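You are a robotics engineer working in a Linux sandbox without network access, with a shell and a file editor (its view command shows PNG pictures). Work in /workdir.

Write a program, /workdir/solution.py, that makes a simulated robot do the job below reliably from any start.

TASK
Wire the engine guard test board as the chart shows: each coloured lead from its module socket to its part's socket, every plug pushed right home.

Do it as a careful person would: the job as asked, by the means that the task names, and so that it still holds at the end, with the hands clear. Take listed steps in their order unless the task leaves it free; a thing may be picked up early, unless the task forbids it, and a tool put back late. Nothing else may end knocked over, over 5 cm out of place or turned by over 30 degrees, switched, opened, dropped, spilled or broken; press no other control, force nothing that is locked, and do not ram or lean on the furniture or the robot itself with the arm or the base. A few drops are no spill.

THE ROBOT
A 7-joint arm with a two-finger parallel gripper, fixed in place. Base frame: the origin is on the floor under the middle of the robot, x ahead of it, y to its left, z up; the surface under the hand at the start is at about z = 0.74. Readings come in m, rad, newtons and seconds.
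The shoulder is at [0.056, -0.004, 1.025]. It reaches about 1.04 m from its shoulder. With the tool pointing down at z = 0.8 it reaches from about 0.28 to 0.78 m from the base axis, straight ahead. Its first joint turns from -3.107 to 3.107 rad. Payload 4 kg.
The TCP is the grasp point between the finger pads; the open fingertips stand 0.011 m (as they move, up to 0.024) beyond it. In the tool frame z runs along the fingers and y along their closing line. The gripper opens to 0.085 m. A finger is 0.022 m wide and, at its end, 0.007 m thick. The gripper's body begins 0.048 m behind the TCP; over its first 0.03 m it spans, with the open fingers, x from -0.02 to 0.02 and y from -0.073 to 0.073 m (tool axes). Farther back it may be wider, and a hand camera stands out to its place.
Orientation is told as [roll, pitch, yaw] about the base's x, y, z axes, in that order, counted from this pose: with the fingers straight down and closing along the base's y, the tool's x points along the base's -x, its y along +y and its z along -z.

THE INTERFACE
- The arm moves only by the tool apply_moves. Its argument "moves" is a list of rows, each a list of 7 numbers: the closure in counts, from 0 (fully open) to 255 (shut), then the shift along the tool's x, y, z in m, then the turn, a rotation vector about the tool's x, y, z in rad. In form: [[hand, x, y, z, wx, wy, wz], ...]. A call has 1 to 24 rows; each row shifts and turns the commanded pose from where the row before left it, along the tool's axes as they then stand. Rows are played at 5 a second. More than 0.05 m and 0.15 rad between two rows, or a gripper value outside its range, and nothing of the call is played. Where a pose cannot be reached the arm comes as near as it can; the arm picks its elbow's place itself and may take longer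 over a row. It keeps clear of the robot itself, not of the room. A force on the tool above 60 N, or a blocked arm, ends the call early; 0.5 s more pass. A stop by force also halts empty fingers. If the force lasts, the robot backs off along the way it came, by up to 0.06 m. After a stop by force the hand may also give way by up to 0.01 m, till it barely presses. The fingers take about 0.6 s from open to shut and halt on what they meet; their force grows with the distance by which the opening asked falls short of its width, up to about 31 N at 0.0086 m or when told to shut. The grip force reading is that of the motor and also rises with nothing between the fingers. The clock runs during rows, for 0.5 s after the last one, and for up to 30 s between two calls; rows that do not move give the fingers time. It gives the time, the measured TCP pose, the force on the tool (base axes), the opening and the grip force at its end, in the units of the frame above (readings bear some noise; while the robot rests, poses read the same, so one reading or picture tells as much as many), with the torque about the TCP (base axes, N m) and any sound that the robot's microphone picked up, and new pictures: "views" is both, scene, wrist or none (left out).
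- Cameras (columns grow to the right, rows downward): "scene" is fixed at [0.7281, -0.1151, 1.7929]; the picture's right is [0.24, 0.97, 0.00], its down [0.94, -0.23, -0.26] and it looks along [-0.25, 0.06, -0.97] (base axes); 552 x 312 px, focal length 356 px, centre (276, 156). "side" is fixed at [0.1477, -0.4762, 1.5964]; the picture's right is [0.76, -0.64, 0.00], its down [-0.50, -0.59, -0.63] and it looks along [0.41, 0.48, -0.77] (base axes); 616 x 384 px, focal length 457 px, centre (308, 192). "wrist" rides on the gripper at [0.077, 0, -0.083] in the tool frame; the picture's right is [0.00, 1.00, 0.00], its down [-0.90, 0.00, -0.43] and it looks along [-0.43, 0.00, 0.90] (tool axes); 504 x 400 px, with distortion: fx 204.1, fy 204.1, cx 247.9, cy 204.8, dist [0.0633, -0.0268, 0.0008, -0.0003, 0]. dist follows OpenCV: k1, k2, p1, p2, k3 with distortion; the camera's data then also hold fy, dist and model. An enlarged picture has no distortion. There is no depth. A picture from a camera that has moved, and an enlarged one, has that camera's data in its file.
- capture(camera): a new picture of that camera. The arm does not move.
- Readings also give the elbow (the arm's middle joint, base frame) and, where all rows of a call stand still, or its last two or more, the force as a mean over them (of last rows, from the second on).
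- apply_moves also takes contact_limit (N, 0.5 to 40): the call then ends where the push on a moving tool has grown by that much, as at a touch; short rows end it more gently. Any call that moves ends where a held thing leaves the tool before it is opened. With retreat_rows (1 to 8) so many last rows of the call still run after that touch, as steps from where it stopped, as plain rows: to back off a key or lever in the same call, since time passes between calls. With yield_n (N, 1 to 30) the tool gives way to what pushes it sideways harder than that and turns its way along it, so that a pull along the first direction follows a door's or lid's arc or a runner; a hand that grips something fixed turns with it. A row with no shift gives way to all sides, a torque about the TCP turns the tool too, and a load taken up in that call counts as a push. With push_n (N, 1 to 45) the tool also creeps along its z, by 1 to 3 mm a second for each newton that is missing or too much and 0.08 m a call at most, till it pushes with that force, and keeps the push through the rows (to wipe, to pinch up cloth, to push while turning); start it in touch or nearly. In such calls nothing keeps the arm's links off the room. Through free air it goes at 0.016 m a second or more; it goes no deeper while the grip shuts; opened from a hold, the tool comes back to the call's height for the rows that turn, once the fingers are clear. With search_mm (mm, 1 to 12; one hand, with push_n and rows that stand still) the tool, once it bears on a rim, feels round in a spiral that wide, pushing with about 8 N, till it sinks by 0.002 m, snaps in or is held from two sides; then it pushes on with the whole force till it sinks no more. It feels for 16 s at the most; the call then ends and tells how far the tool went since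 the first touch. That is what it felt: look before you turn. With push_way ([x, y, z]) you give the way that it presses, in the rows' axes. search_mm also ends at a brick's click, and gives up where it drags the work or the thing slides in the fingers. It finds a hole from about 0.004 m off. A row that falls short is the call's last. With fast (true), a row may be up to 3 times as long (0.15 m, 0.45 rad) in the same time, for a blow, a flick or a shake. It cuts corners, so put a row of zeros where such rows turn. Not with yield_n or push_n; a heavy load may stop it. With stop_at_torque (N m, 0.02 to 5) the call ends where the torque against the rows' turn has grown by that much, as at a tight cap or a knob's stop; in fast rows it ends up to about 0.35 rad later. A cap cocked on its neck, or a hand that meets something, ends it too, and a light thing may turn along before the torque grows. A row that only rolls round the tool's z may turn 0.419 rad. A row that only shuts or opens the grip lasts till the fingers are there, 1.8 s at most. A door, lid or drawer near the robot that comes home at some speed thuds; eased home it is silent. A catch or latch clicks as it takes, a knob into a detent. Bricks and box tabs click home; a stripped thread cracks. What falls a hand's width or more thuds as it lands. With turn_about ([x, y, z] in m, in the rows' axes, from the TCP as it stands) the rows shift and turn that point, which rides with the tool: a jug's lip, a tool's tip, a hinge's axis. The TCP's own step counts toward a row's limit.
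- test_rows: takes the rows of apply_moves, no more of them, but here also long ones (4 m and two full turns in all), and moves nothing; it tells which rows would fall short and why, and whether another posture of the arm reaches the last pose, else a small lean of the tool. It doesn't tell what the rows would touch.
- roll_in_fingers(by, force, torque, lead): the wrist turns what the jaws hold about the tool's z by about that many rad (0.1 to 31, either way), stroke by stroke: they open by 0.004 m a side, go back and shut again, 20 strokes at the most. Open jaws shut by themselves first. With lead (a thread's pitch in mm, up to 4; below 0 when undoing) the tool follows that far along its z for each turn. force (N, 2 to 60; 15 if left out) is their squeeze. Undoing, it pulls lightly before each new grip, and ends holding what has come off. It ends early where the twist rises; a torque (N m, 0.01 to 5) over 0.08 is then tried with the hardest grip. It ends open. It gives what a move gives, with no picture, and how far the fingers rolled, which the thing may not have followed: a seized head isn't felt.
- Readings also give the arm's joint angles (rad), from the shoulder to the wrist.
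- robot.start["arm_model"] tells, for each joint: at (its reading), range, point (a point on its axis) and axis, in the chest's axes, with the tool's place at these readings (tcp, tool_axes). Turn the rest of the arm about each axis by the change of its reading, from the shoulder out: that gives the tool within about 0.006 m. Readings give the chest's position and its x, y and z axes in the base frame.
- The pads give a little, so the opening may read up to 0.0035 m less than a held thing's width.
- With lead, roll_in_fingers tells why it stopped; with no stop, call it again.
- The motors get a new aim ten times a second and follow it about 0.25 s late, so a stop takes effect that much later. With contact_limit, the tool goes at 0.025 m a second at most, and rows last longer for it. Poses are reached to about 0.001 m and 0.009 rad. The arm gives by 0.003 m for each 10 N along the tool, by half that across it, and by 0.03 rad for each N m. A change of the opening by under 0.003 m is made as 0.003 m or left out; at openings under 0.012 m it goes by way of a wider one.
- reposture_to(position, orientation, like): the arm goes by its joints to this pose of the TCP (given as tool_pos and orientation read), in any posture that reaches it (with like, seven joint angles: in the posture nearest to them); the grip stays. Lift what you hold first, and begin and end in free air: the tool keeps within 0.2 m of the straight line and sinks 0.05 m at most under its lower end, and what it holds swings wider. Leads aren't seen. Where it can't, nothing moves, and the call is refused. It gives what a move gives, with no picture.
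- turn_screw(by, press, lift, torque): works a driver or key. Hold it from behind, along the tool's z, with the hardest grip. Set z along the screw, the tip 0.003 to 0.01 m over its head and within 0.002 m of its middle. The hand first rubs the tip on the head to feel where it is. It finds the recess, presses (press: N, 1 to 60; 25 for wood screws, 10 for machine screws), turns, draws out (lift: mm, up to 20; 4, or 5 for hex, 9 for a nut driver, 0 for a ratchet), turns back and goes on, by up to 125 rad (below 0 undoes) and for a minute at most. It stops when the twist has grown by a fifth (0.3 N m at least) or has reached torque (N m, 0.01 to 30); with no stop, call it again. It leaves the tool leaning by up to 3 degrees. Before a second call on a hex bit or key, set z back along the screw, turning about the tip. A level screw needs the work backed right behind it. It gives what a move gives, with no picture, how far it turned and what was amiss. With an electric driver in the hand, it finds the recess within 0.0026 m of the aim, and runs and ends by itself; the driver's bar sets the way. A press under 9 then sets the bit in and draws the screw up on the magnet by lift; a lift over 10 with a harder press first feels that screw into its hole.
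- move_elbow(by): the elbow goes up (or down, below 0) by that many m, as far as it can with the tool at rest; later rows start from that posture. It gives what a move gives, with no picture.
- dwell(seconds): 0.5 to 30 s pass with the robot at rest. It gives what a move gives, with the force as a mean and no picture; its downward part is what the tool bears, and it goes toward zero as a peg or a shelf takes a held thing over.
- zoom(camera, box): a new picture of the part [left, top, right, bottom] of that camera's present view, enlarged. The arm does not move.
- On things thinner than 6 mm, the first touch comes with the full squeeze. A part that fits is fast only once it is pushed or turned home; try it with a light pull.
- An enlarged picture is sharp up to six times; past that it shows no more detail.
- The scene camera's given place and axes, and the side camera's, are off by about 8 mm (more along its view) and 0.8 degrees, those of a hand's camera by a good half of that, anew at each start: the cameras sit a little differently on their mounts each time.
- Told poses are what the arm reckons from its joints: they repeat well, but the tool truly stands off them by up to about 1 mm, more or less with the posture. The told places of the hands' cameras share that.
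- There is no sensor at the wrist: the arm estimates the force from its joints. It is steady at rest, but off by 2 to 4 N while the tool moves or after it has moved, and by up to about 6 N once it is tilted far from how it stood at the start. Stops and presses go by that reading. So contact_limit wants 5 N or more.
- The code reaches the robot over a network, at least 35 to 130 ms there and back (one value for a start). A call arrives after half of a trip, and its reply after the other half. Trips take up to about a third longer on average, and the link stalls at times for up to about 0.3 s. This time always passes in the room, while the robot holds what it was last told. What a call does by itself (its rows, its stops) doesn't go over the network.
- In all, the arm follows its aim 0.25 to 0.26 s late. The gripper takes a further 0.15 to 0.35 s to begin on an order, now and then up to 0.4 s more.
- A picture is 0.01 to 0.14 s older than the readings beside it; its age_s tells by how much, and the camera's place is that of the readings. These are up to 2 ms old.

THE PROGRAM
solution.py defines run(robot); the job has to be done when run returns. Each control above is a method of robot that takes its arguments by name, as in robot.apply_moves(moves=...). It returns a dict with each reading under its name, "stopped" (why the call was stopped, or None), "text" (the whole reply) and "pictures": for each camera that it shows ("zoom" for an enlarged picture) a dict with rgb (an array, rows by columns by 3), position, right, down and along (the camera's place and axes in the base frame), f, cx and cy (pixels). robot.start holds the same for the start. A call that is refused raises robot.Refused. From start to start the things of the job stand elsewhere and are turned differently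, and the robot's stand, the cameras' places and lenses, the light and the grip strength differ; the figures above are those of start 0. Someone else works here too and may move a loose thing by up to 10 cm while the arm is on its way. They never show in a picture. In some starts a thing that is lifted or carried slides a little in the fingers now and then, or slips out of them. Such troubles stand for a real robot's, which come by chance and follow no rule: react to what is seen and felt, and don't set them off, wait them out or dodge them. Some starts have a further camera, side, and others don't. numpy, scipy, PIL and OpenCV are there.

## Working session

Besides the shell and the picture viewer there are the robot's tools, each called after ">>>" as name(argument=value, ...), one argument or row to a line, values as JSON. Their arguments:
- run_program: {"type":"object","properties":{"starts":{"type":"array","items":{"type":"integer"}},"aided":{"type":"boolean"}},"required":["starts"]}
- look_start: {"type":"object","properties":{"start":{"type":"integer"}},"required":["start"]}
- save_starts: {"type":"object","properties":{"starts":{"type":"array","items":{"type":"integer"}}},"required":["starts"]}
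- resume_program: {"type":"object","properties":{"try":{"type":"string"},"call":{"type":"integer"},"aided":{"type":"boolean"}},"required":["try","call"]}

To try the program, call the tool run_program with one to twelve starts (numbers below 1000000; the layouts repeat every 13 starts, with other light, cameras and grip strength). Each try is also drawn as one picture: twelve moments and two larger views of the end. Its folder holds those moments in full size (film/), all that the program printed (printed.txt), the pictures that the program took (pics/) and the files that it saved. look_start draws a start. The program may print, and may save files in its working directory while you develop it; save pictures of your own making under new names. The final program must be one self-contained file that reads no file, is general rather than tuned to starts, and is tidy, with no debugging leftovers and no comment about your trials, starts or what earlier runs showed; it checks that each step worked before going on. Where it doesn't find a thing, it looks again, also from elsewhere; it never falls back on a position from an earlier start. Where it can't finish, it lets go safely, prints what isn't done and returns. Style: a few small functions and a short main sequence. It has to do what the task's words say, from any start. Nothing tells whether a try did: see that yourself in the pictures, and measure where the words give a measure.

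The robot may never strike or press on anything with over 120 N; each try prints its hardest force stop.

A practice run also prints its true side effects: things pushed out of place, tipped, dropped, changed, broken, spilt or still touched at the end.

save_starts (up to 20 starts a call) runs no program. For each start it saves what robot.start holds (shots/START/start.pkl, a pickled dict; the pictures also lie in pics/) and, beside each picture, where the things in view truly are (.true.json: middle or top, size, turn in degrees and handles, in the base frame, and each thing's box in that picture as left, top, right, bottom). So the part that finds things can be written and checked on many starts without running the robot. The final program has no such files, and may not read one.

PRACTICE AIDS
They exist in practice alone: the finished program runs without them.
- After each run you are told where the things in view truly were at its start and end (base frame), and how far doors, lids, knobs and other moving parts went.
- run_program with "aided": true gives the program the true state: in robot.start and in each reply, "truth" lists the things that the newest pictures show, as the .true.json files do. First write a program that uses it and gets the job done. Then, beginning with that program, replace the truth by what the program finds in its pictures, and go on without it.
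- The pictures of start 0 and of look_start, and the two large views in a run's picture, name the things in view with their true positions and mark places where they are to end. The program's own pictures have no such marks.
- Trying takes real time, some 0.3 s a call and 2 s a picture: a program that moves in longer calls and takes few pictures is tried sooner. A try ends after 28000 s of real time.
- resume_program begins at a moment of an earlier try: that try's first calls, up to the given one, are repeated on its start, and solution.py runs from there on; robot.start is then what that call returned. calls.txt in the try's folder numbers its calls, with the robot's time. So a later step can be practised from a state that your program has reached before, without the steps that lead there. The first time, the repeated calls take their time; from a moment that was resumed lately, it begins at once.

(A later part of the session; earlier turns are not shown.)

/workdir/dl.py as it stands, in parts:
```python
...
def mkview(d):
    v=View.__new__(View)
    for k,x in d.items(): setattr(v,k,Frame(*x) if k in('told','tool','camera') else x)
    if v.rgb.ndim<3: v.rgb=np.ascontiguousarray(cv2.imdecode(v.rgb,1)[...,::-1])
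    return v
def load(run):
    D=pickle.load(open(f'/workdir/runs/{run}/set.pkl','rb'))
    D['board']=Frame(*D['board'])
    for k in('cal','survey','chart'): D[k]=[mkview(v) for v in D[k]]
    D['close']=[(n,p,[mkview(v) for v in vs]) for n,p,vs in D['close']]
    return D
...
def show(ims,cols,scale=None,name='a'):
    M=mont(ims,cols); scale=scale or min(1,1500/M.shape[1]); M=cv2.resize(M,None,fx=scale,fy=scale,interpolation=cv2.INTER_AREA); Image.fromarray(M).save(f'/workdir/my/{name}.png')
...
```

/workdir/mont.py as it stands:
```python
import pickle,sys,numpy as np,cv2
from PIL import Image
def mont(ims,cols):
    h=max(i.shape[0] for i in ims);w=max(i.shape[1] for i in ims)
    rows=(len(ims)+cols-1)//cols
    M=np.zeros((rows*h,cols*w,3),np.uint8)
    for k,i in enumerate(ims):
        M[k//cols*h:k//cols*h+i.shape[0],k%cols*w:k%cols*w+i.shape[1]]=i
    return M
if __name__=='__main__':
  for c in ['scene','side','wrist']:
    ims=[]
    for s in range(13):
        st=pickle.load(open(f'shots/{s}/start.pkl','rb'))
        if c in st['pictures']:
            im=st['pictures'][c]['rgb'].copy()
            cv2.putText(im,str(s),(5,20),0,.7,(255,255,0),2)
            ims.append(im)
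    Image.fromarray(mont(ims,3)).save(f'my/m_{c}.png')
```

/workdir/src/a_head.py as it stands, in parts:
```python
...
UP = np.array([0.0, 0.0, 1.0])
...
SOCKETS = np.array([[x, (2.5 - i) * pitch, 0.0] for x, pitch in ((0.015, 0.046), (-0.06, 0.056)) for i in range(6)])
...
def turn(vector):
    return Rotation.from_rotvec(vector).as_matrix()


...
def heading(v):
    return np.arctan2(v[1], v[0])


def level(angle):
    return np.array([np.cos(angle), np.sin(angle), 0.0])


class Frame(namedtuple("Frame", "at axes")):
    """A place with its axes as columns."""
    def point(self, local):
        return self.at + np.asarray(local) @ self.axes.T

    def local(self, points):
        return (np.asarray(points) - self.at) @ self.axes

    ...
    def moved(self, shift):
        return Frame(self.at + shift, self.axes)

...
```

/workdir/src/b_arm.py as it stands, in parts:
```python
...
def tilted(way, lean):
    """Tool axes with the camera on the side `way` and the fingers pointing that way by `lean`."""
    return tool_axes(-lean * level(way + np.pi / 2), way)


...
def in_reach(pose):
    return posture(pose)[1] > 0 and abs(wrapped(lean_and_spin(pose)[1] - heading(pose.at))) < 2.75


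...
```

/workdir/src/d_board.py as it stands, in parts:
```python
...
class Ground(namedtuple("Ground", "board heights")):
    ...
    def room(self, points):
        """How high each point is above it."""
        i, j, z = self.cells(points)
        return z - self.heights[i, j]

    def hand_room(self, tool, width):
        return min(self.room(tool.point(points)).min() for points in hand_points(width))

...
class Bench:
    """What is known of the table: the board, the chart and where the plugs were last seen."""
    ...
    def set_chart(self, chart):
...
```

```bash
cd /workdir && awk '/== socket 2 /{f=1} f' runs/016_start13/log.txt | grep -v "held\|survey" | cut -c1-210 | head -120; head -3 runs/016_start13/log.txt | cut -c1-600
```

```text
[1219] == socket 2 white call 736
[1236]   examine white -324,161,-20 4 -319,168,-23 tilt90 pin46 slv-44/-7
[1247]   plan lay  cost18 at -332,155,-3 lean20 spin46 slant110 open0.03 
[1263]   take True 0.0134 
[1279]   carry True 0.0134 -84,350,64
[1284]   laid at -84,350,0 pin 0 slv -90
[1284]   -> not yet
[1290] == socket 0 yellow call 774
[1307]   examine yellow -325,235,-19 4 -322,245,-24 tilt90 pin62 slv-27/27
[1316]   plan lay  cost16 at -333,223,-6 lean0 spin-118 slant-90 open0.03 
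[1334]   take True 0.0131 
[1346]   carry True 0.0131 -191,370,62
[1352]   laid at -190,370,-3 pin 0 slv -90
[1352]   -> not yet
[1363] == socket 1 green call 814
[1384]   examine green -319,86,-20 4 -310,86,-24 tilt90 pin-12 slv-102/-11
[1393]   plan lay  cost18 at -326,90,-3 lean20 spin-12 slant110 open0.03 
[1408]   take True 0.0131 
[1415]   carry True 0.0131 -300,28,66
[1420]   laid at -300,28,1 pin 80 slv -10
[1420]   -> not yet
[1428] == socket 3 red call 853
[1447]   examine red -310,-105,-20 4 -302,-108,-24 tilt73 pin-15 slv78/-10
[1454]   plan lay  cost17 at -319,-104,1 lean17 spin-15 slant90 open0.03 
[1469]   take True 0.0131 
[1483]   carry True 0.0131 -170,-327,64
[1488]   laid at -169,-327,-1 pin -20 slv 70
[1488]   -> not yet
[1495] == socket 5 black call 892
[1520]   examine black -319,-214,-19 4 -311,-218,-24 tilt89 pin-31 slv-122/-9
[1527]   plan lay  cost17 at -331,-205,-5 lean1 spin-31 slant90 open0.03 
[1542]   take True 0.0131 
[1549]   carry True 0.0131 -279,-180,62
[1555]   laid at -278,-180,-2 pin 100 slv 10
[1555]   -> not yet
[1562] == socket 4 blue call 931
[1581]   examine blue -159,-251,-19 4 -155,-257,-24 tilt90 pin-63 slv26/71
[1589]   plan lay  cost25 at -166,-234,-6 lean0 spin117 slant-90 open0.03 
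[1607]   take True 0.0131 
[1619]   carry True 0.0131 -314,-60,62
[1624]   laid at -314,-60,-3 pin -120 slv -30
[1624]   -> not yet
[1631] == socket 4 blue call 972
[1652]   examine blue -321,-73,-19 4 -326,-80,-24 tilt89 pin-123 slv-34/62
[1659]   plan lay  cost16 at -313,-60,-5 lean1 spin-123 slant90 open0.03 
[1678]   take True 0.0131 
[1683]   carry True 0.0131 -259,-20,63
[1689]   laid at -258,-20,-2 pin -100 slv -10
[1689]   -> not yet
[1696] == socket 1 green call 1014
[1715]   examine green -299,38,-19 4 -297,46,-19 tilt101 pin74 slv-14/-14
[1723]   plan insert  cost-5 at -305,17,-7 lean56 spin74 slant45 open0.03 sleeve180
[1740]   take True 0.0134 
[1756]   carry True 0.0134 19,51,92
[1766]   start_pin True 25/-3 14/-2 12/1 10/2 7/3 6/6 6/0
[1778]    !  ['heard: snap'] F [-2.8, 2.7, 12.2] w 0.0
[1781]   press 1 True 19.9/-1/2 4.5/13/4 0.7/12/4
[1781]   -> HOME
[1788] == socket 5 black call 1068
[1804]   examine black -134,-110,-4 4 None
[1820]   examine black -133,-170,-5 4 None
[1838]   examine black -292,-165,-19 4 -276,-151,-24 tilt89 pin42 slv128/69
[1845]   plan lay  cost19 at -293,-166,-3 lean1 spin-138 slant-90 open0.03 
[1863]   take False 0.0 [(866.8, -1, 2), (786.8, 1, 2), (770.1, 8, 1), (769.5, 7, 3), (794.9, -2, 2), (859.1, -1, 2)]
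[1863]   -> not yet
[1872] == socket 5 black call 1129
[1888]   examine black -133,-110,-5 4 None
[1906]   examine black -302,-168,-19 4 -290,-155,-20 tilt97 pin43 slv162/76
[1913]   plan insert  cost-2 at -314,-179,-4 lean42 spin-137 slant-55 open0.03 sleeve180
[1930]   take True 0.0134 
[1947]   carry True 0.0134 -4,-111,97
[1970]   start_pin True 25/-1 17/5 17/9 17/12 25/-1 25/-1 17/3 17/8 16/12 25/-1 25/-1 14/1 12/2 10/5 6/5 5/6 5/1
[1987]   press 5 True 20.3/0/2 3.9/12/4 1.7/12/2
[1987]   -> HOME
[1993] == socket 4 blue call 1206
[2010]   examine blue -264,-35,-19 4 -272,-37,-24 tilt89 pin-159 slv-70/47
[2018]   plan lay  cost15 at -250,-29,-6 lean1 spin21 slant-90 open0.03 
[2033]   take True 0.0131 
[2039]   carry True 0.0131 -278,40,62
[2045]   laid at -278,40,-3 pin -100 slv -10
[2045]   -> not yet
[2052] == socket 4 blue call 1244
[2071]   examine blue -283,24,-19 4 -291,21,-24 tilt89 pin-153 slv-64/39
[2079]   plan lay  cost15 at -270,32,-6 lean1 spin27 slant-90 open0.03 
[2094]   take True 0.0131 
[2099]   carry True 0.0131 -275,79,62
[2105]   laid at -275,79,-3 pin -120 slv -30
[2105]   -> not yet
[2111] == socket 0 yellow call 1283
[2134]   no plan
[2134]   -> not yet
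[2137] == socket 6 yellow call 1310
[2151]   examine yellow -60,140,14 4 -60,140,1 tilt0 pin6 slv147/0 standing
[2176]   plan insert  cost-16 at -59,140,37 lean0 spin6 slant0 open0.03 sleeve157
[2189]    !  ['heard: pop'] F [-1.8, 1.9, -1.9] w 0.0134
[2193]   take True 0.0134 
[2212]   carry True 0.0134 -58,140,102
[2222]   start_pin True 25/1 16/2 12/3 11/6 7/2 5/5 5/-3
[2232]    !  ['heard: snap'] F [-4.7, -0.2, 12.1] w 0.0
[2236]   press 6 True 19.9/0/2 4.5/14/5 -0.2/14/5
[2236]   -> HOME
[2241] == socket 0 yellow call 1380
[2259]   examine yellow -282,228,-19 4 -273,225,-24 tilt90 pin-23 slv-113/30
[2266]   plan lay  cost19 at -295,234,-5 lean0 spin157 slant-90 open0.03 
[2285]   take True 0.0134 
[2295]   carry True 0.0131 -190,370,63
[2301]   laid at -190,370,-2 pin 0 slv -90
[2301]   -> not yet
[2311] == socket 0 yellow call 1420
[2335]   no plan
[2335]   -> not yet
[2338] == socket 6 yellow call 1447
[2352]   examine yellow -60,140,14 4 -60,140,0 tilt0 pin54 slv156/0 standing
[2376]   plan insert  cost-15 at -62,139,36 lean0 spin39 slant0 open0.03 sleeve157
[2391]    !  ['heard: pop'] F [-1.2, 1.7, -1.7] w 0.0131
[2394]   take True 0.0131 
[2415]   carry True 0.0131 -60,139,102
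[2424]   start_pin True 25/0 15/1 13/3 9/2 7/4 6/7 6/0
[2435]    !  ['heard: snap'] F [-3.3, 1.4, 9.5] w 0.0
[2438]   press 6 True 20.1/0/2 4.3/14/4 -0.3/10/4
[48] bench [ 0.6097 -0.0597  0.7704] [-0.0028  0.0026 -0.0025  0.0048  0.0053 -0.0021] ['yellow', 'green', 'white', 'red', 'blue', 'black', 'yellow', 'white', 'green', 'blue', 'red', 'black']
[71] seen {'yellow': ['-67,-233,5', '-104,-233,5', '-94,-251,-20'], 'green': ['-205,125,-20', '-286,212,-21', '-205,127,-20', '-289,225,-19'], 'white': ['-111,140,39', '184,-272,-20', '196,-263,-20'], 'red': ['-19,-211,-14', '-30,-210,-19', '20,-233,6'], 'blue': ['106,233,6', '63,233,6'], 'black': ['17,208,-19', '-25,233,6', '4,208,-21', '19,205,-21']} {2: 'black', 4: 'blue', 5: 'blue', 9: 'red', 10: 'white'}
[71] == socket 8 green call 42
```

```bash
cd /workdir && cat sheet.py; ls runs/016_start13 | head -80 | tr '\n' ' '; grep -c . runs/016_start13/calls.txt
```

```text
import sys,glob,cv2,numpy as np
fs=[]
for a in sys.argv[1:]:
    r,*k=a.split(':'); f=sorted(glob.glob(f'/workdir/runs/{r}/m[0-9]*.jpg'))
    if k and ',' in k[0]: f=[f[int(i)-1] for i in k[0].split(',') if i]
    elif k: lo,hi=k[0].split('-'); f=f[int(lo or 1)-1:int(hi) if hi else None]
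    fs+=f
M=np.zeros(((len(fs)+3)//4*300,1500,3),np.uint8)
for k,f in enumerate(fs): M[k//4*300:k//4*300+300,k%4*375:k%4*375+375]=cv2.imread(f)
cv2.imwrite('/workdir/my/a.png',M); print(len(fs))
calls.txt data.pkl film film.png log.txt m001.jpg m002.jpg m003.jpg m004.jpg m005.jpg m006.jpg m007.jpg m008.jpg m009.jpg m010.jpg m011.jpg m012.jpg m013.jpg m014.jpg m015.jpg m016.jpg m017.jpg m018.jpg m019.jpg m020.jpg m021.jpg m022.jpg m023.jpg m024.jpg m025.jpg m026.jpg m027.jpg m028.jpg m029.jpg m030.jpg m031.jpg m032.jpg m033.jpg m034.jpg m035.jpg m036.jpg m037.jpg m038.jpg m039.jpg m040.jpg m041.jpg m042.jpg m043.jpg m044.jpg m045.jpg m046.jpg pics printed.txt solution.py 1673
```

```bash
cd /workdir && for s in 15 18 21 17 20; do echo "== $s"; grep -E "== socket [0-5] |examine|plan|laid" runs/016_start$s/log.txt | awk '/== socket [0-5] /{f=1} f' | sed 's/^\[[0-9]*\] *//; s/ call.*//; s/examine [a-z]* [-0-9,]* 4//; s/open0.0[0-9]*//; s/== socket /\n/' | tr '\n' '|' | sed 's/||/\n/g' | cut -c1-200; echo; done
```

```text
== 15
|0 yellow| -317,252,-24 tilt90 pin35 slv-55/7|plan lay  cost15 at -337,238,-6 lean0 spin35 slant90  |laid at -248,324,-3 pin 40 slv -50
2 white| -282,123,-24 tilt90 pin-3 slv-93/-12|plan lay  cost17 at -307,124,-5 lean0 spin-3 slant90  |laid at -208,304,-1 pin 40 slv -50
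3 red| -317,-149,-24 tilt90 pin79 slv-11/23|plan insert  cost-1 at -324,-183,-5 lean45 spin-101 slant-45  sleeve180
4 blue| -340,-52,-24 tilt90 pin72 slv-18/1|plan insert  cost-5 at -350,-81,-7 lean53 spin72 slant37  sleeve180
1 green| -307,40,-24 tilt90 pin9 slv-80/-10|plan lay  cost17 at -331,36,-5 lean0 spin9 slant90  |laid at -295,-99,-1 pin 120 slv 30
5 black| -300,-227,-24 tilt90 pin-32 slv-122/15|plan lay  cost16 at -320,-214,-6 lean0 spin-32 slant90  |laid at -318,-180,-3 pin 100 slv 10
5 black| -313,-159,-24 tilt91 pin6 slv-83/-8|plan lay  cost15 at -337,-162,-6 lean1 spin6 slant90  |laid at -302,-40,-3 pin 80 slv -10
5 black| -272,-11,-24 tilt90 pin12 slv-78/22|plan lay  cost16 at -296,-16,-6 lean0 spin12 slant90  |laid at -322,-120,-3 pin 80 slv -10
5 black| -313,-93,-24 tilt90 pin53 slv-37/45|plan lay  cost16 at -328,-112,-5 lean0 spin-127 slant-90  |laid at -302,-40,-2 pin 80 slv -10
1 green| -286,-66,-24 tilt90 pin60 slv-30/-10|plan insert  cost-5 at -302,-94,-7 lean53 spin60 slant37  sleeve180
0 yellow| -233,345,-24 tilt90 pin18 slv-72/8|plan insert  cost-4 at -262,335,-6 lean53 spin18 slant37  sleeve180
2 white| -152,292,-24 tilt90 pin-22 slv-112/52|plan lay  cost15 at -174,301,-6 lean0 spin158 slant-90  |laid at -90,350,-3 pin 0 slv -90
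2 white| None| -62,332,-24 tilt90 pin-48 slv-138/76|plan insert  cost-1 at -86,358,-5 lean45 spin132 slant-45  sleeve180
5 black| -133,37,2 tilt88 pin-39 slv46/62|plan insert  cost-7 at -162,61,9 lean51 spin141 slant-37  sleeve180
5 black| -134,40,1 tilt104 pin-36 slv73/54|plan insert  cost7 at -168,65,4 lean49 spin144 slant-55  sleeve180
5 black| None| 12,-113,8 tilt91 pin133 slv-136/40|plan lay  cost19 at 28,-131,25 lean1 spin133 slant90  
5 black| 18,-125,6 tilt85 pin-62 slv-45/85|plan insert  cost8 at 7,-104,26 lean30 spin118 slant-55  sleeve180
5 black| 10,-109,7 tilt91 pin131 slv-138/24|plan lay  cost22 at 26,-127,25 lean1 spin-49 slant-90  |laid at -275,19,-3 pin -120 slv -30
5 black| -257,-7,-24 tilt90 pin-102 slv-13/56|plan lay  cost17 at -252,17,-6 lean0 spin78 slant-90  |laid at -235,59,-3 pin -120 slv -30
5 black| -244,35,-24 tilt89 pin-125 slv-36/68|plan lay  cost17 at -231,55,-5 lean1 spin-125 slant90  |laid at -275,-1,-3 pin -120 slv -30
5 black| -261,-33,-24 tilt90 pin-75 slv13/78|plan insert  cost-2 at -270,0,-4 lean45 spin105 slant-45  sleeve180|

== 18
|0 yellow| -312,189,-24 tilt78 pin-82 slv-161/41|plan insert  cost-8 at -316,218,-3 lean23 spin98 slant-55  sleeve-163
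1 green| -309,35,-23 tilt90 pin3 slv-87/-11|plan lay  cost16 at -333,33,-5 lean0 spin3 slant90  |laid at -322,80,-2 pin 80 slv -10
1 green| -297,100,-24 tilt89 pin5 slv-85/-11|plan lay  cost16 at -321,98,-6 lean1 spin5 slant90  |laid at -322,20,-2 pin 80 slv -10
1 green| -303,43,-24 tilt90 pin35 slv-55/-11|plan lay  cost15 at -323,29,-6 lean0 spin-145 slant-90  |laid at -322,80,-2 pin 80 slv -10
1 green| -297,101,-24 tilt90 pin13 slv-77/-12|plan lay  cost16 at -321,96,-6 lean0 spin13 slant90  |laid at -322,20,-1 pin 80 slv -10
2 white| -324,161,-23 tilt91 pin168 slv78/3|plan insert  cost-4 at -294,155,-6 lean54 spin168 slant37  sleeve-180
3 red| -327,-140,-24 tilt89 pin82 slv-8/11|plan insert  cost-4 at -331,-170,-4 lean44 spin-98 slant-45  sleeve-180
4 blue| -68,4,6 tilt88 pin-63 slv27/3|no plan| -60,-28,0 tilt0 pin-57 slv170/0 standing| -68,4,6 tilt88 pin-63 slv26/4|plan insert  cost-8 at -64,-22,40 lean0 spin-57 slant0  sleeve-157
4 blue| -213,-66,-24 tilt90 pin-5 slv-95/5|plan lay  cost16 at -237,-64,-5 lean0 spin-5 slant90  |laid at -318,-100,-3 pin 100 slv 10
4 blue| -303,-68,-23 tilt90 pin58 slv-32/30|plan insert  cost-2 at -322,-100,-6 lean53 spin58 slant37  sleeve-180
5 black| -331,-208,-23 tilt89 pin83 slv-7/-2|plan insert  cost-0 at -334,-236,-3 lean34 spin-97 slant-55  sleeve128
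1 green| -309,37,-23 tilt90 pin43 slv-47/-11|plan insert  cost-3 at -332,16,-6 lean53 spin43 slant37  sleeve163|

== 21
|1 green| -308,62,-24 tilt91 pin22 slv-67/-12|plan lay  cost17 at -323,56,-4 lean19 spin-158 slant-110  |laid at -260,68,1 pin 80 slv -10
3 red| -331,-130,-24 tilt90 pin80 slv-10/26|plan lay  cost16 at -335,-153,-5 lean0 spin80 slant90  |laid at -278,-100,-2 pin 100 slv 10
5 black| -338,-219,-24 tilt90 pin-63 slv27/16|plan lay  cost16 at -348,-198,-6 lean0 spin-63 slant90  |laid at -228,-344,-3 pin -40 slv 50
0 yellow| -297,252,-24 tilt89 pin-23 slv-113/-10|plan insert  cost-2 at -322,263,-3 lean34 spin157 slant-55  sleeve180
2 white| -243,154,-24 tilt89 pin-178 slv91/-12|plan lay  cost18 at -217,155,-6 lean1 spin2 slant-90  |laid at -92,350,-2 pin 0 slv -90
4 blue| -309,-19,-24 tilt90 pin126 slv36/2|plan insert  cost-3 at -290,-46,-5 lean45 spin-54 slant-45  sleeve180
3 red| -279,-56,-24 tilt90 pin47 slv-43/27|plan insert  cost-3 at -303,-82,-7 lean53 spin47 slant37  sleeve180
1 green| -277,61,-24 tilt91 pin30 slv-60/-11|plan lay  cost18 at -291,53,-3 lean19 spin-150 slant-110  |laid at -300,-12,1 pin 80 slv -10
1 green| -291,4,-24 tilt91 pin65 slv-24/-10|plan insert  cost-2 at -302,-22,-4 lean36 spin-115 slant-55  sleeve180
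1 green| -279,11,-24 tilt91 pin52 slv-38/-11|plan insert  cost-3 at -301,-17,-7 lean54 spin52 slant37  sleeve180
5 black| -200,-363,-24 tilt88 pin-8 slv82/17|plan insert  cost-5 at -232,-358,-6 lean51 spin-8 slant37  sleeve180
2 white| None| -63,232,-6 tilt0 pin-53 slv-61/0 standing|plan insert  cost-14 at -55,233,30 lean0 spin7 slant0  sleeve180
2 white| 15,23,6 tilt0 pin76 slv-21/0 standing|plan insert  cost-16 at 14,23,42 lean0 spin1 slant0  sleeve180
2 white| 15,23,6 tilt0 pin88 slv-20/0 standing|plan insert  cost-15 at 17,22,42 lean0 spin148 slant0  sleeve180
1 green| 15,74,13 tilt16 pin-90 slv-152/8|plan insert  cost-14 at 15,85,48 lean16 spin-105 slant0  sleeve180
2 white| 15,23,6 tilt0 pin18 slv78/0 standing|plan insert  cost-16 at 17,24,42 lean0 spin18 slant0  sleeve180
2 white| 15,23,6 tilt0 pin26 slv77/0 standing|plan insert  cost-14 at 19,24,42 lean0 spin11 slant0  sleeve180
2 white| 15,23,6 tilt0 pin3 slv78/0 standing|plan insert  cost-16 at 15,23,42 lean0 spin18 slant0  sleeve180
2 white| 15,23,6 tilt0 pin29 slv78/0 standing|plan insert  cost-16 at 15,23,42 lean0 spin-1 slant0  sleeve180|

== 17
|4 blue| -320,-35,-24 tilt91 pin64 slv-26/2|plan insert  cost-4 at -334,-64,-7 lean54 spin64 slant37  sleeve180
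0 yellow| -193,128,-24 tilt90 pin-17 slv73/-14|plan insert  cost-2 at -223,136,-5 lean45 spin163 slant-45  sleeve-163
2 white| -327,145,-24 tilt89 pin-114 slv-24/5|plan insert  cost-4 at -315,173,-6 lean52 spin-114 slant37  sleeve180
3 red| -331,-149,-24 tilt90 pin88 slv-2/14|plan insert  cost-4 at -332,-182,-5 lean45 spin-92 slant-45  sleeve180
5 black| -323,-205,-24 tilt89 pin94 slv4/-12|plan insert  cost-3 at -321,-232,-4 lean34 spin-86 slant-55  sleeve180
1 green| -342,89,-23 tilt92 pin76 slv-14/3|plan lay  cost19 at -347,71,-3 lean18 spin-104 slant-110  |laid at -319,6,0 pin 100 slv 10
1 green| -334,25,-24 tilt90 pin111 slv21/6|plan insert  cost-2 at -322,-6,-6 lean53 spin111 slant37  sleeve180|

== 20
|0 yellow| -307,202,-25 tilt90 pin-76 slv-166/21|plan insert  cost-2 at -315,234,-6 lean53 spin-76 slant37  sleeve-180
1 green| -337,78,-25 tilt90 pin164 slv74/6|plan insert  cost-2 at -309,70,-4 lean35 spin-16 slant-55  sleeve-180
3 red| -326,-129,-25 tilt89 pin74 slv-16/12|plan insert  cost-2 at -335,-161,-6 lean52 spin74 slant37  sleeve-180
2 white| -310,157,-25 tilt89 pin43 slv-47/-5|plan lay  cost20 at -322,146,-3 lean21 spin43 slant110  |laid at -82,350,1 pin 0 slv -90
4 blue| -291,-46,-25 tilt74 pin132 slv-147/29|plan insert  cost-7 at -272,-67,-4 lean19 spin-48 slant-55  sleeve-180
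5 black| -329,-227,-26 tilt85 pin95 slv5/4|plan insert  cost-5 at -327,-255,-3 lean30 spin-85 slant-55  sleeve-180
2 white| -61,339,-24 tilt90 pin-54 slv-144/24|plan insert  cost-3 at -82,367,-6 lean53 spin-54 slant37  sleeve-180|
```

```bash
cd /workdir && for s in 13 15 17 18 20 21; do d=runs/016_start$s; echo $s $(stat -c '%y' $d/m001.jpg $d/log.txt $d/film.png $d/solution.py | cut -c12-19 | tr '\n' ' ') calls $(wc -l < $d/calls.txt) zooms $(grep -c zoom $d/calls.txt); done; nproc; tail -5 runs/016_start20/calls.txt | cut -c1-200; cat dl.py
```

```text
13 22:47:28 23:41:25 00:00:00 22:44:26 calls 1673 zooms 283
15 22:46:57 23:44:56 00:00:00 22:44:02 calls 1641 zooms 258
17 22:46:37 23:32:30 00:00:00 22:44:25 calls 1396 zooms 228
18 22:47:02 23:33:35 00:00:00 22:44:02 calls 1468 zooms 241
20 22:47:09 23:25:45 00:00:00 22:44:02 calls 1170 zooms 190
21 22:46:48 23:36:43 00:00:00 22:44:02 calls 1596 zooms 269
2
1166 1983.5 s apply_moves
1167 1985.3 s apply_moves
1168 1985.4 s test_rows
1169 1989.4 s apply_moves
1170 1991.7 s reposture_to
import glob,pickle,sys,numpy as np,cv2
from PIL import Image
from mont import mont
src=''.join(open(f).read() for f in sorted(glob.glob('/workdir/src/*.py')))
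open('/tmp/all.py','w').write(src)
exec(compile(src,'/tmp/all.py','exec'),globals())
def mkview(d):
    v=View.__new__(View)
    for k,x in d.items(): setattr(v,k,Frame(*x) if k in('told','tool','camera') else x)
    if v.rgb.ndim<3: v.rgb=np.ascontiguousarray(cv2.imdecode(v.rgb,1)[...,::-1])
    return v
def load(run):
    D=pickle.load(open(f'/workdir/runs/{run}/set.pkl','rb'))
    D['board']=Frame(*D['board'])
    for k in('cal','survey','chart'): D[k]=[mkview(v) for v in D[k]]
    D['close']=[(n,p,[mkview(v) for v in vs]) for n,p,vs in D['close']]
    return D
RUNS=[f'011_start{s}' for s in (1,2,3,4,5,6,9,10)]
def show(ims,cols,scale=None,name='a'):
    M=mont(ims,cols); scale=scale or min(1,1500/M.shape[1]); M=cv2.resize(M,None,fx=scale,fy=scale,interpolation=cv2.INTER_AREA); Image.fromarray(M).save(f'/workdir/my/{name}.png')
def bench_of(D):
    B=Bench(D['board'],D['cal'])
    for v in D['chart']:
        f=match_chart(B,v)
        if f: B.set_chart(f[0]); break
    return B
```

```bash
cd /workdir && python sheet.py 016_start18:-20 && ls runs/016_start18/m*.jpg | wc -l
```

```text
20
43
```

View /workdir/my/a.png

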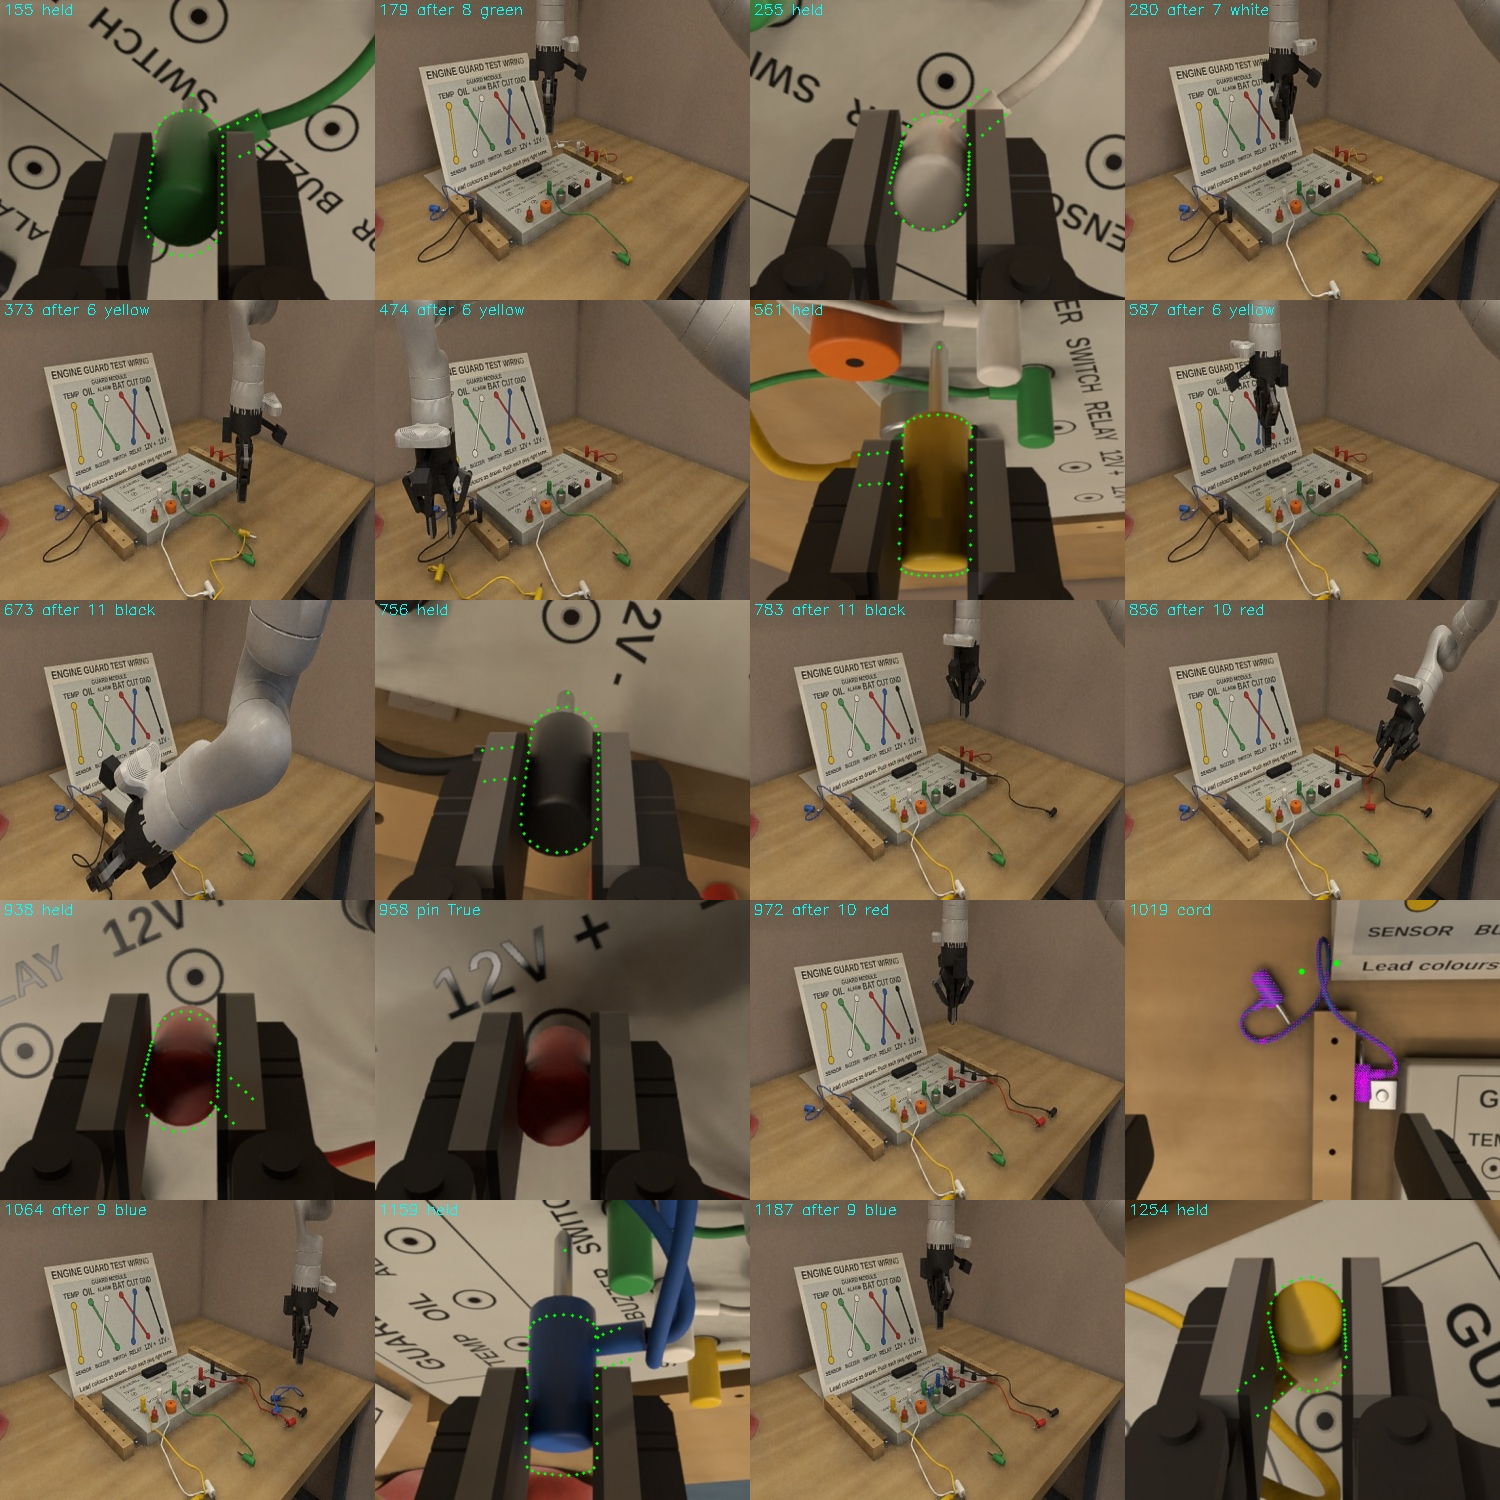

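```bash
cd /workdir && awk '/== socket 2 /{f=1} f' runs/016_start21/log.txt | grep -v "snap\|->" | cut -c1-330 | sed -n '1,14p;32,95p'
```

```text
[1584] == socket 2 white call 930
[1604]   examine white -233,155,-20 4 -243,154,-24 tilt89 pin-178 slv91/-12
[1612]   plan lay  cost18 at -217,155,-6 lean1 spin2 slant-90 open0.03 
[1627]   take True 0.0133 
[1627]    ! stopped in row 16: the force on the tool changed by as much as was asked; the commanded pose now lies on the row's line, as far along as the tool got [] F [0.8, -4.0, -2.6] w 0.0135
[1633]   carry False 0.0135 -139,265,93
[1633]    ! stopped in row 11: the arm was blocked; the commanded pose is now the measured one [] F [2.3, -14.9, -7.0] w 0.0135
[1636]    ! stopped in row 10: the arm was blocked; the commanded pose is now the measured one [] F [0.8, -14.1, -0.7] w 0.0135
[1643]   laid at -92,350,-2 pin 0 slv -90
[1643]    !  ["out of reach, approached as far as the arm can: row 1 (row 1: the arm can't take that pose from this posture; short by 0.0 m and 0.052 rad)"] F [2.2, -21.6, -8.0] w 0.0819
[1646]    !  ['heard: thud'] F [-1.2, -1.5, 1.2] w 0.0853
[1655] == socket 4 blue call 971
[1674]   examine blue -303,-25,-19 4 -309,-19,-24 tilt90 pin126 slv36/2
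[1682]   plan insert  cost-3 at -290,-46,-5 lean45 spin-54 slant-45 open0.03 sleeve180
[1903]   carry True 0.0133 -301,-12,65
[1909]   laid at -300,-12,1 pin 80 slv -10
[1916] == socket 1 green call 1131
[1936]   examine green -293,-5,-19 4 -291,4,-24 tilt91 pin65 slv-24/-10
[1944]   plan insert  cost-2 at -302,-22,-4 lean36 spin-115 slant-55 open0.03 sleeve180
[1960]    ! stopped in row 7: the held thing left the tool; the commanded pose is now the measured one [] F [-2.1, 0.2, -0.6] w 0.0
[1962]   take False 0.0 [(866.9, 1, 2), (786.4, 2, 2), (766.1, 3, 2), (766.2, 2, 3), (796.4, -1, 2), (865.4, -1, 2)]
[1970] == socket 1 green call 1166
[1989]   examine green -284,4,-19 4 -279,11,-24 tilt91 pin52 slv-38/-11
[1997]   plan insert  cost-3 at -301,-17,-7 lean54 spin52 slant37 open0.03 sleeve180
[2014]   take True 0.0133 
[2030]   carry True 0.0133 18,52,100
[2030]   held [0.0, 0.0, 0.0, 0.0, 0.0, 0.0] [([0.1, 0.4, -1.0], 1)]
[2039]   start_pin True 25/2 14/4 12/7 12/11 10/14 11/5
[2053]   press 1 False 19.4/1/2 12.1/27/9
[2060] == socket 5 black call 1219
[2077]   examine black -209,-360,-20 4 -200,-363,-24 tilt88 pin-8 slv82/17
[2084]   plan insert  cost-5 at -232,-358,-6 lean51 spin-8 slant37 open0.03 sleeve180
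[2101]   take True 0.0135 
[2118]   carry True 0.0135 10,-99,98
[2118]   held [0.0, 0.0, 0.0, 0.0, 0.0, 0.0] [([-1.0, -0.7, -0.5], 2)]
[2128]   start_pin True 25/1 14/1 12/3 10/6 7/4 5/8 5/2
[2143]   press 5 True 19.6/1/1 4.9/16/6 0.2/13/4
[2155] == socket 2 white call 1271
[2172]   examine white -110,140,40 4 None
[2191]   examine white -63,232,9 4 -63,232,-6 tilt0 pin-53 slv-61/0 standing
[2197]   plan insert  cost-14 at -55,233,30 lean0 spin7 slant0 open0.03 sleeve180
[2214]   take True 0.0135 
[2226]   carry True 0.0135 11,15,100
[2226]   held [0.0, 0.0, 0.0, 0.0, 0.0, 0.0] []
[2236]   start_pin True 24/1 14/1 11/1 8/2 5/2 2/2 2/2
[2248]   press 2 False 20.1/1/1 -3.4/2/2
[2256] == socket 2 white call 1341
[2271]   examine white 15,23,14 4 15,23,6 tilt0 pin76 slv-21/0 standing
[2278]   plan insert  cost-16 at 14,23,42 lean0 spin1 slant0 open0.03 sleeve180
[2297]   take False 0.0299 [(832.0, 2, 1), (812.7, 1, 2), (812.7, 1, 2), (812.7, 2, 2), (841.4, 0, 2), (912.1, -2, 1)]
[2302] == socket 2 white call 1374
[2317]   examine white 15,23,14 4 15,23,6 tilt0 pin88 slv-20/0 standing
[2324]   plan insert  cost-15 at 17,22,42 lean0 spin148 slant0 open0.03 sleeve180
[2346]   take False 0.0299 [(831.9, 1, 2), (812.3, 2, 1), (812.3, 1, 2), (812.4, 1, 1), (841.9, -1, 1), (912.5, 0, 1)]
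[2355] == socket 1 green call 1409
[2369]   examine green 15,69,14 4 15,74,13 tilt16 pin-90 slv-152/8
[2377]   plan insert  cost-14 at 15,85,48 lean16 spin-105 slant0 open0.03 sleeve180
[2396]   take True 0.0133 
[2400]   carry True 0.0133 16,69,100
[2400]   held [0.0, 0.0, 0.0, 0.0, 0.0, 0.0] [([3.2, -1.3, 0.8], 5)]
[2410]   start_pin True 25/1 14/2 13/6 13/9 9/9 7/10 7/2
[2430]   press 1 True 19.7/1/1 6.6/19/7 5.5/21/5 5.0/23/5 4.6/27/5 4.6/31/7 4.0/34/7 -0.3/42/2
[2439] == socket 2 white call 1464
[2454]   examine white 15,23,14 4 15,23,6 tilt0 pin18 slv78/0 standing
[2461]   plan insert  cost-16 at 17,24,42 lean0 spin18 slant0 open0.03 sleeve180
[2480]   take False 0.0299 [(832.8, 1, 1), (812.1, 1, 0), (812.2, 1, 0), (812.2, 1, 0), (843.1, -2, 1), (912.9, -2, 3)]
[2485] == socket 2 white call 1497
[2500]   examine white 15,23,14 4 15,23,6 tilt0 pin26 slv77/0 standing
[2507]   plan insert  cost-14 at 19,24,42 lean0 spin11 slant0 open0.03 sleeve180
[2526]   take False 0.0299 [(832.1, 1, 2), (812.6, 2, 1), (812.6, 2, 1), (812.7, 1, 1), (842.9, -3, 1), (912.5, -1, 1)]
[2531] == socket 2 white call 1530
[2546]   examine white 15,23,14 4 15,23,6 tilt0 pin3 slv78/0 standing
[2553]   plan insert  cost-16 at 15,23,42 lean0 spin18 slant0 open0.03 sleeve180
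[2573]   take False 0.0299 [(832.3, 1, 1), (812.0, 2, 1), (812.1, 2, 0), (812.1, 2, 0), (842.4, 0, 1), (913.1, -2, 1)]
[2578] == socket 2 white call 1563
[2593]   examine white 15,23,14 4 15,23,6 tilt0 pin29 slv78/0 standing
[2600]   plan insert  cost-16 at 15,23,42 lean0 spin-1 slant0 open0.03 sleeve180
[2620]   take False 0.0299 [(832.4, 2, 1), (812.4, 2, 2), (812.5, 2, 2), (812.5, 2, 2), (842.6, -2, 2), (913.2, -1, 1)]
```

```bash
cd /workdir && ls runs/016_start21/m*.jpg | wc -l; python sheet.py 016_start21:25-48
```

```text
53
24
```

View /workdir/my/a.png

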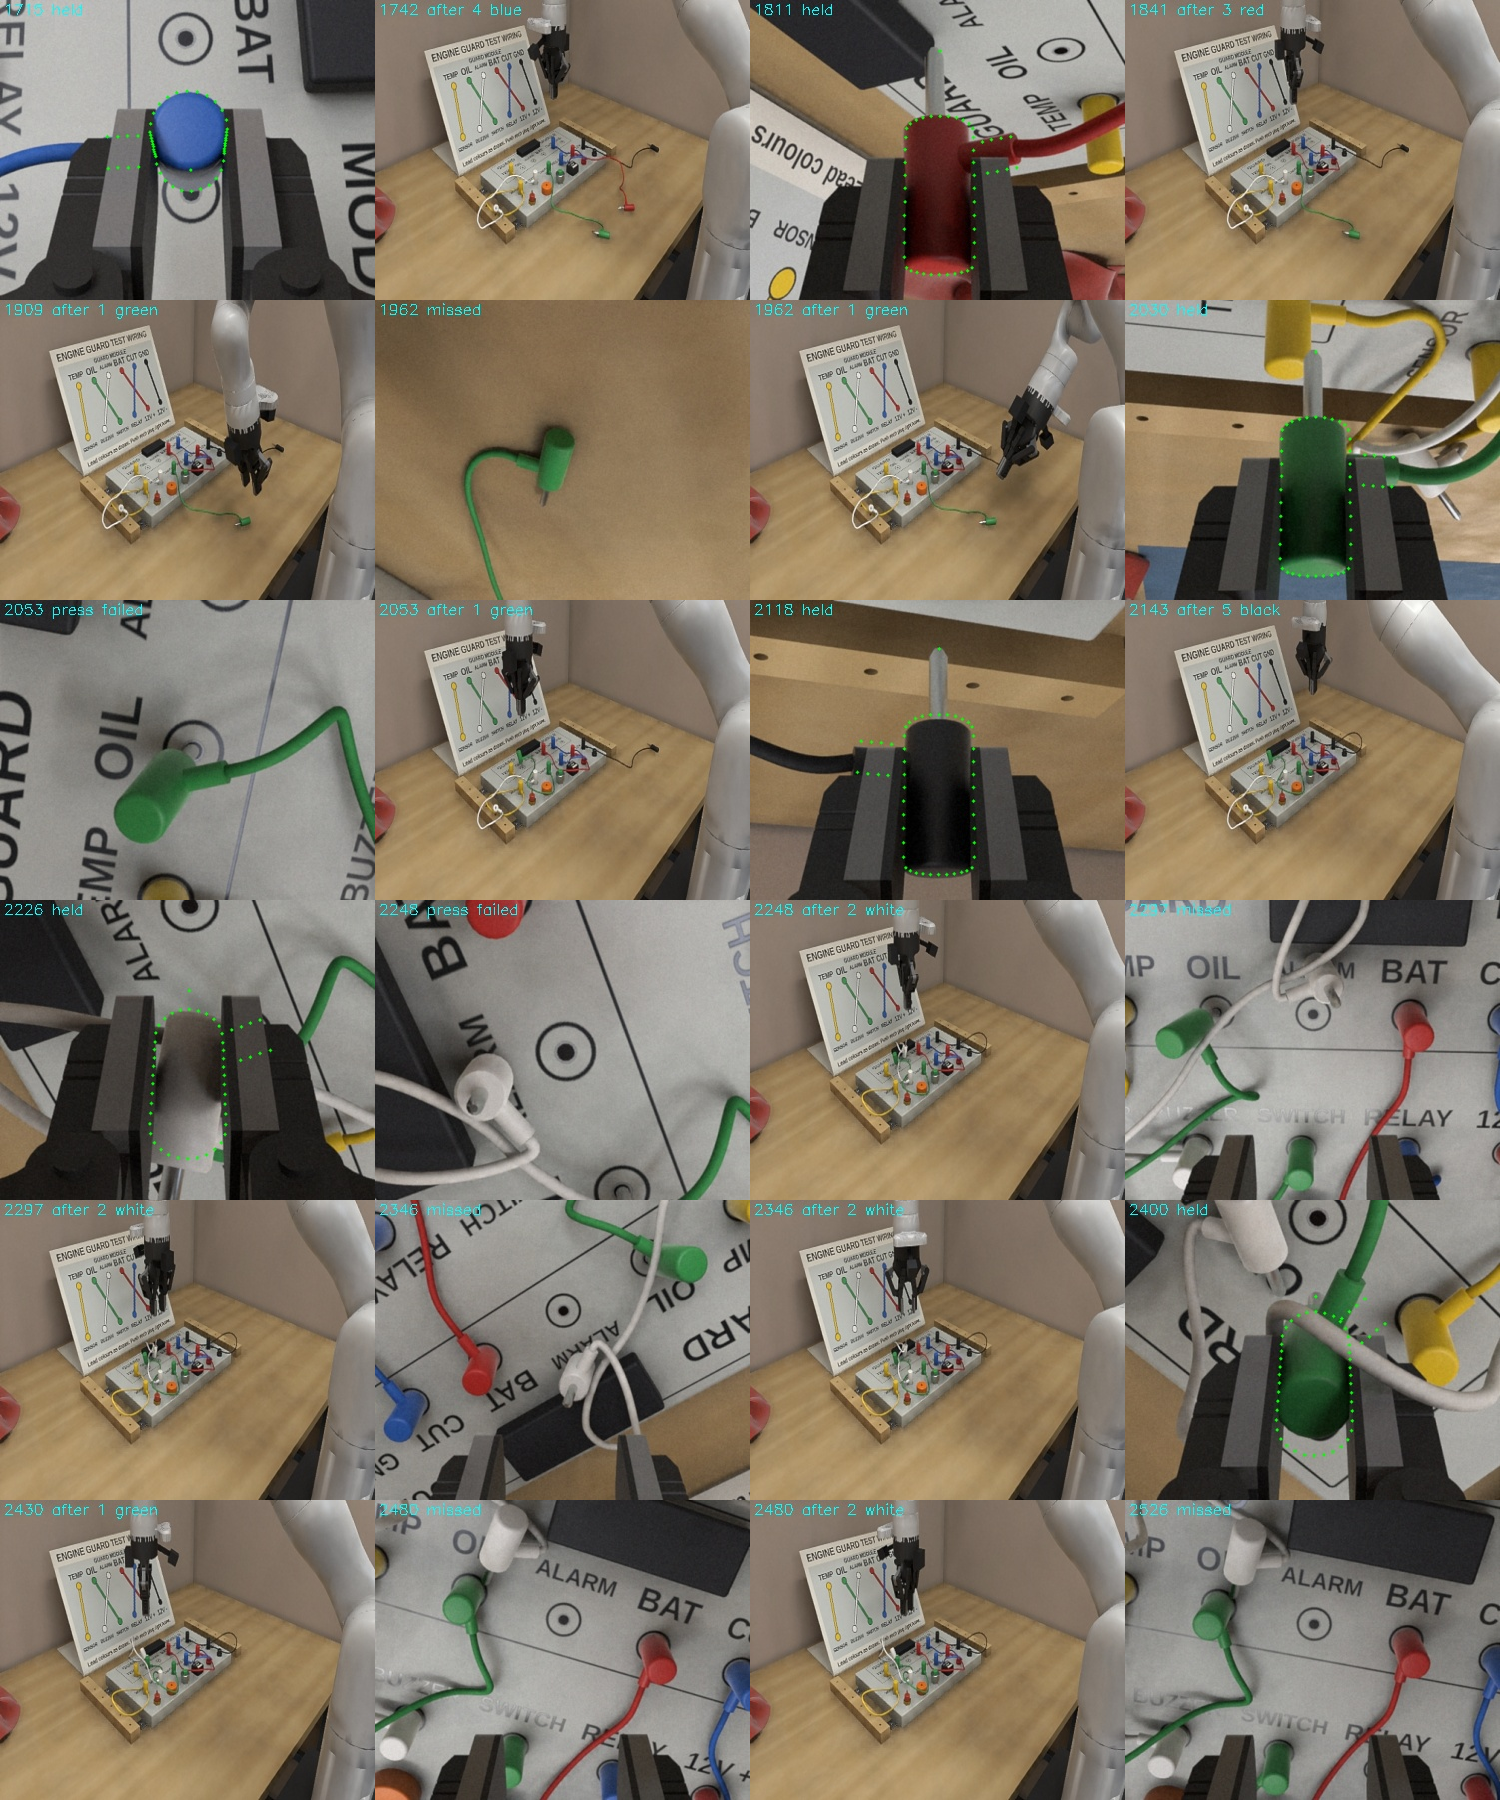

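```bash
cd /workdir && cat > rl.py <<'EOF'
from dl import *
def replay(run):
    D=pickle.load(open(f'/workdir/runs/{run}/data.pkl','rb'))
    board,chart,grey,wiring,me=[d for d in D if d[0]=='bench'][0][1]
    ex=[d for d in D if d[0]=='examine']
    B=Bench(Frame(*board),[mkview(v) for v in ex[0][4]]); B.grey=grey; B.wiring=wiring; B.set_chart(Frame(*chart))
    return B,D
def loc(B,p): return ','.join(str(int(round(x*1000))) for x in B.board.local(p))
def ang(x): return int(round(np.degrees(x)))
def desc(B,p): return f"{loc(B,p.at)} tilt{ang(np.arccos(-p.axes[2,2]))} pin{ang(heading(p.axes[:,2]))} slv{ang(heading(p.axes[:,0]))}/{ang(np.arcsin(p.axes[2,0]))}"
EOF
cat > t_map.py <<'EOF'
from rl import *
ims=[]
for run in ('016_start13','016_start18'):
    B,D=replay(run); print(B.board.at, ang(heading(B.board.axes[:,0])))
    im=np.full((700,740,3),255,np.uint8)
    def px(u,v): return int(370-v*850),int(220-u*1100)
    cv2.rectangle(im,px(.09,.18),px(-.13,-.18),(150,150,150),1)
    for s in SOCKETS: cv2.circle(im,px(*s[:2]),3,(0,0,0),1)
    for u in np.arange(-.39,.13,.04):
      for v in np.arange(-.4,.41,.05):
        p=B.board.point([u,v,-.03+.007])
        if B.bare.room(p)<0: continue
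        for pin in np.arange(0,2*np.pi,np.pi/12):
            ok=0
            for lean in (.93,.78,.6):
                for flip in (0,np.pi):
                    T=Frame(p+.012*UP-.02*level(pin),tilted(pin,lean)@turn(UP*flip))
                    if in_reach(T) and in_reach(T.moved(.1*UP)) and B.bare.hand_room(T.moved(.006*UP),.03)>0: ok=max(ok,lean)
            c=(0,160,0) if ok>.7 else (230,180,0) if ok else (255,0,0)
            a=px(u,v); d=B.board.axes.T@level(pin)
            cv2.line(im,a,(int(a[0]-17*d[1]),int(a[1]-17*d[0])),c,2)
    ims.append(im)
show(ims,2)
EOF
export OMP_NUM_THREADS=1 OPENBLAS_NUM_THREADS=1; python t_map.py
```

```text
[ 0.60969558 -0.05969806  0.77043822] 0
[ 0.70929226 -0.05977752  0.77011044] 0
numpy/lib/_nanfunctions_impl.py:1216: RuntimeWarning: All-NaN slice encountered
  return fnb._ureduce(a, func=_nanmedian, keepdims=keepdims,
```

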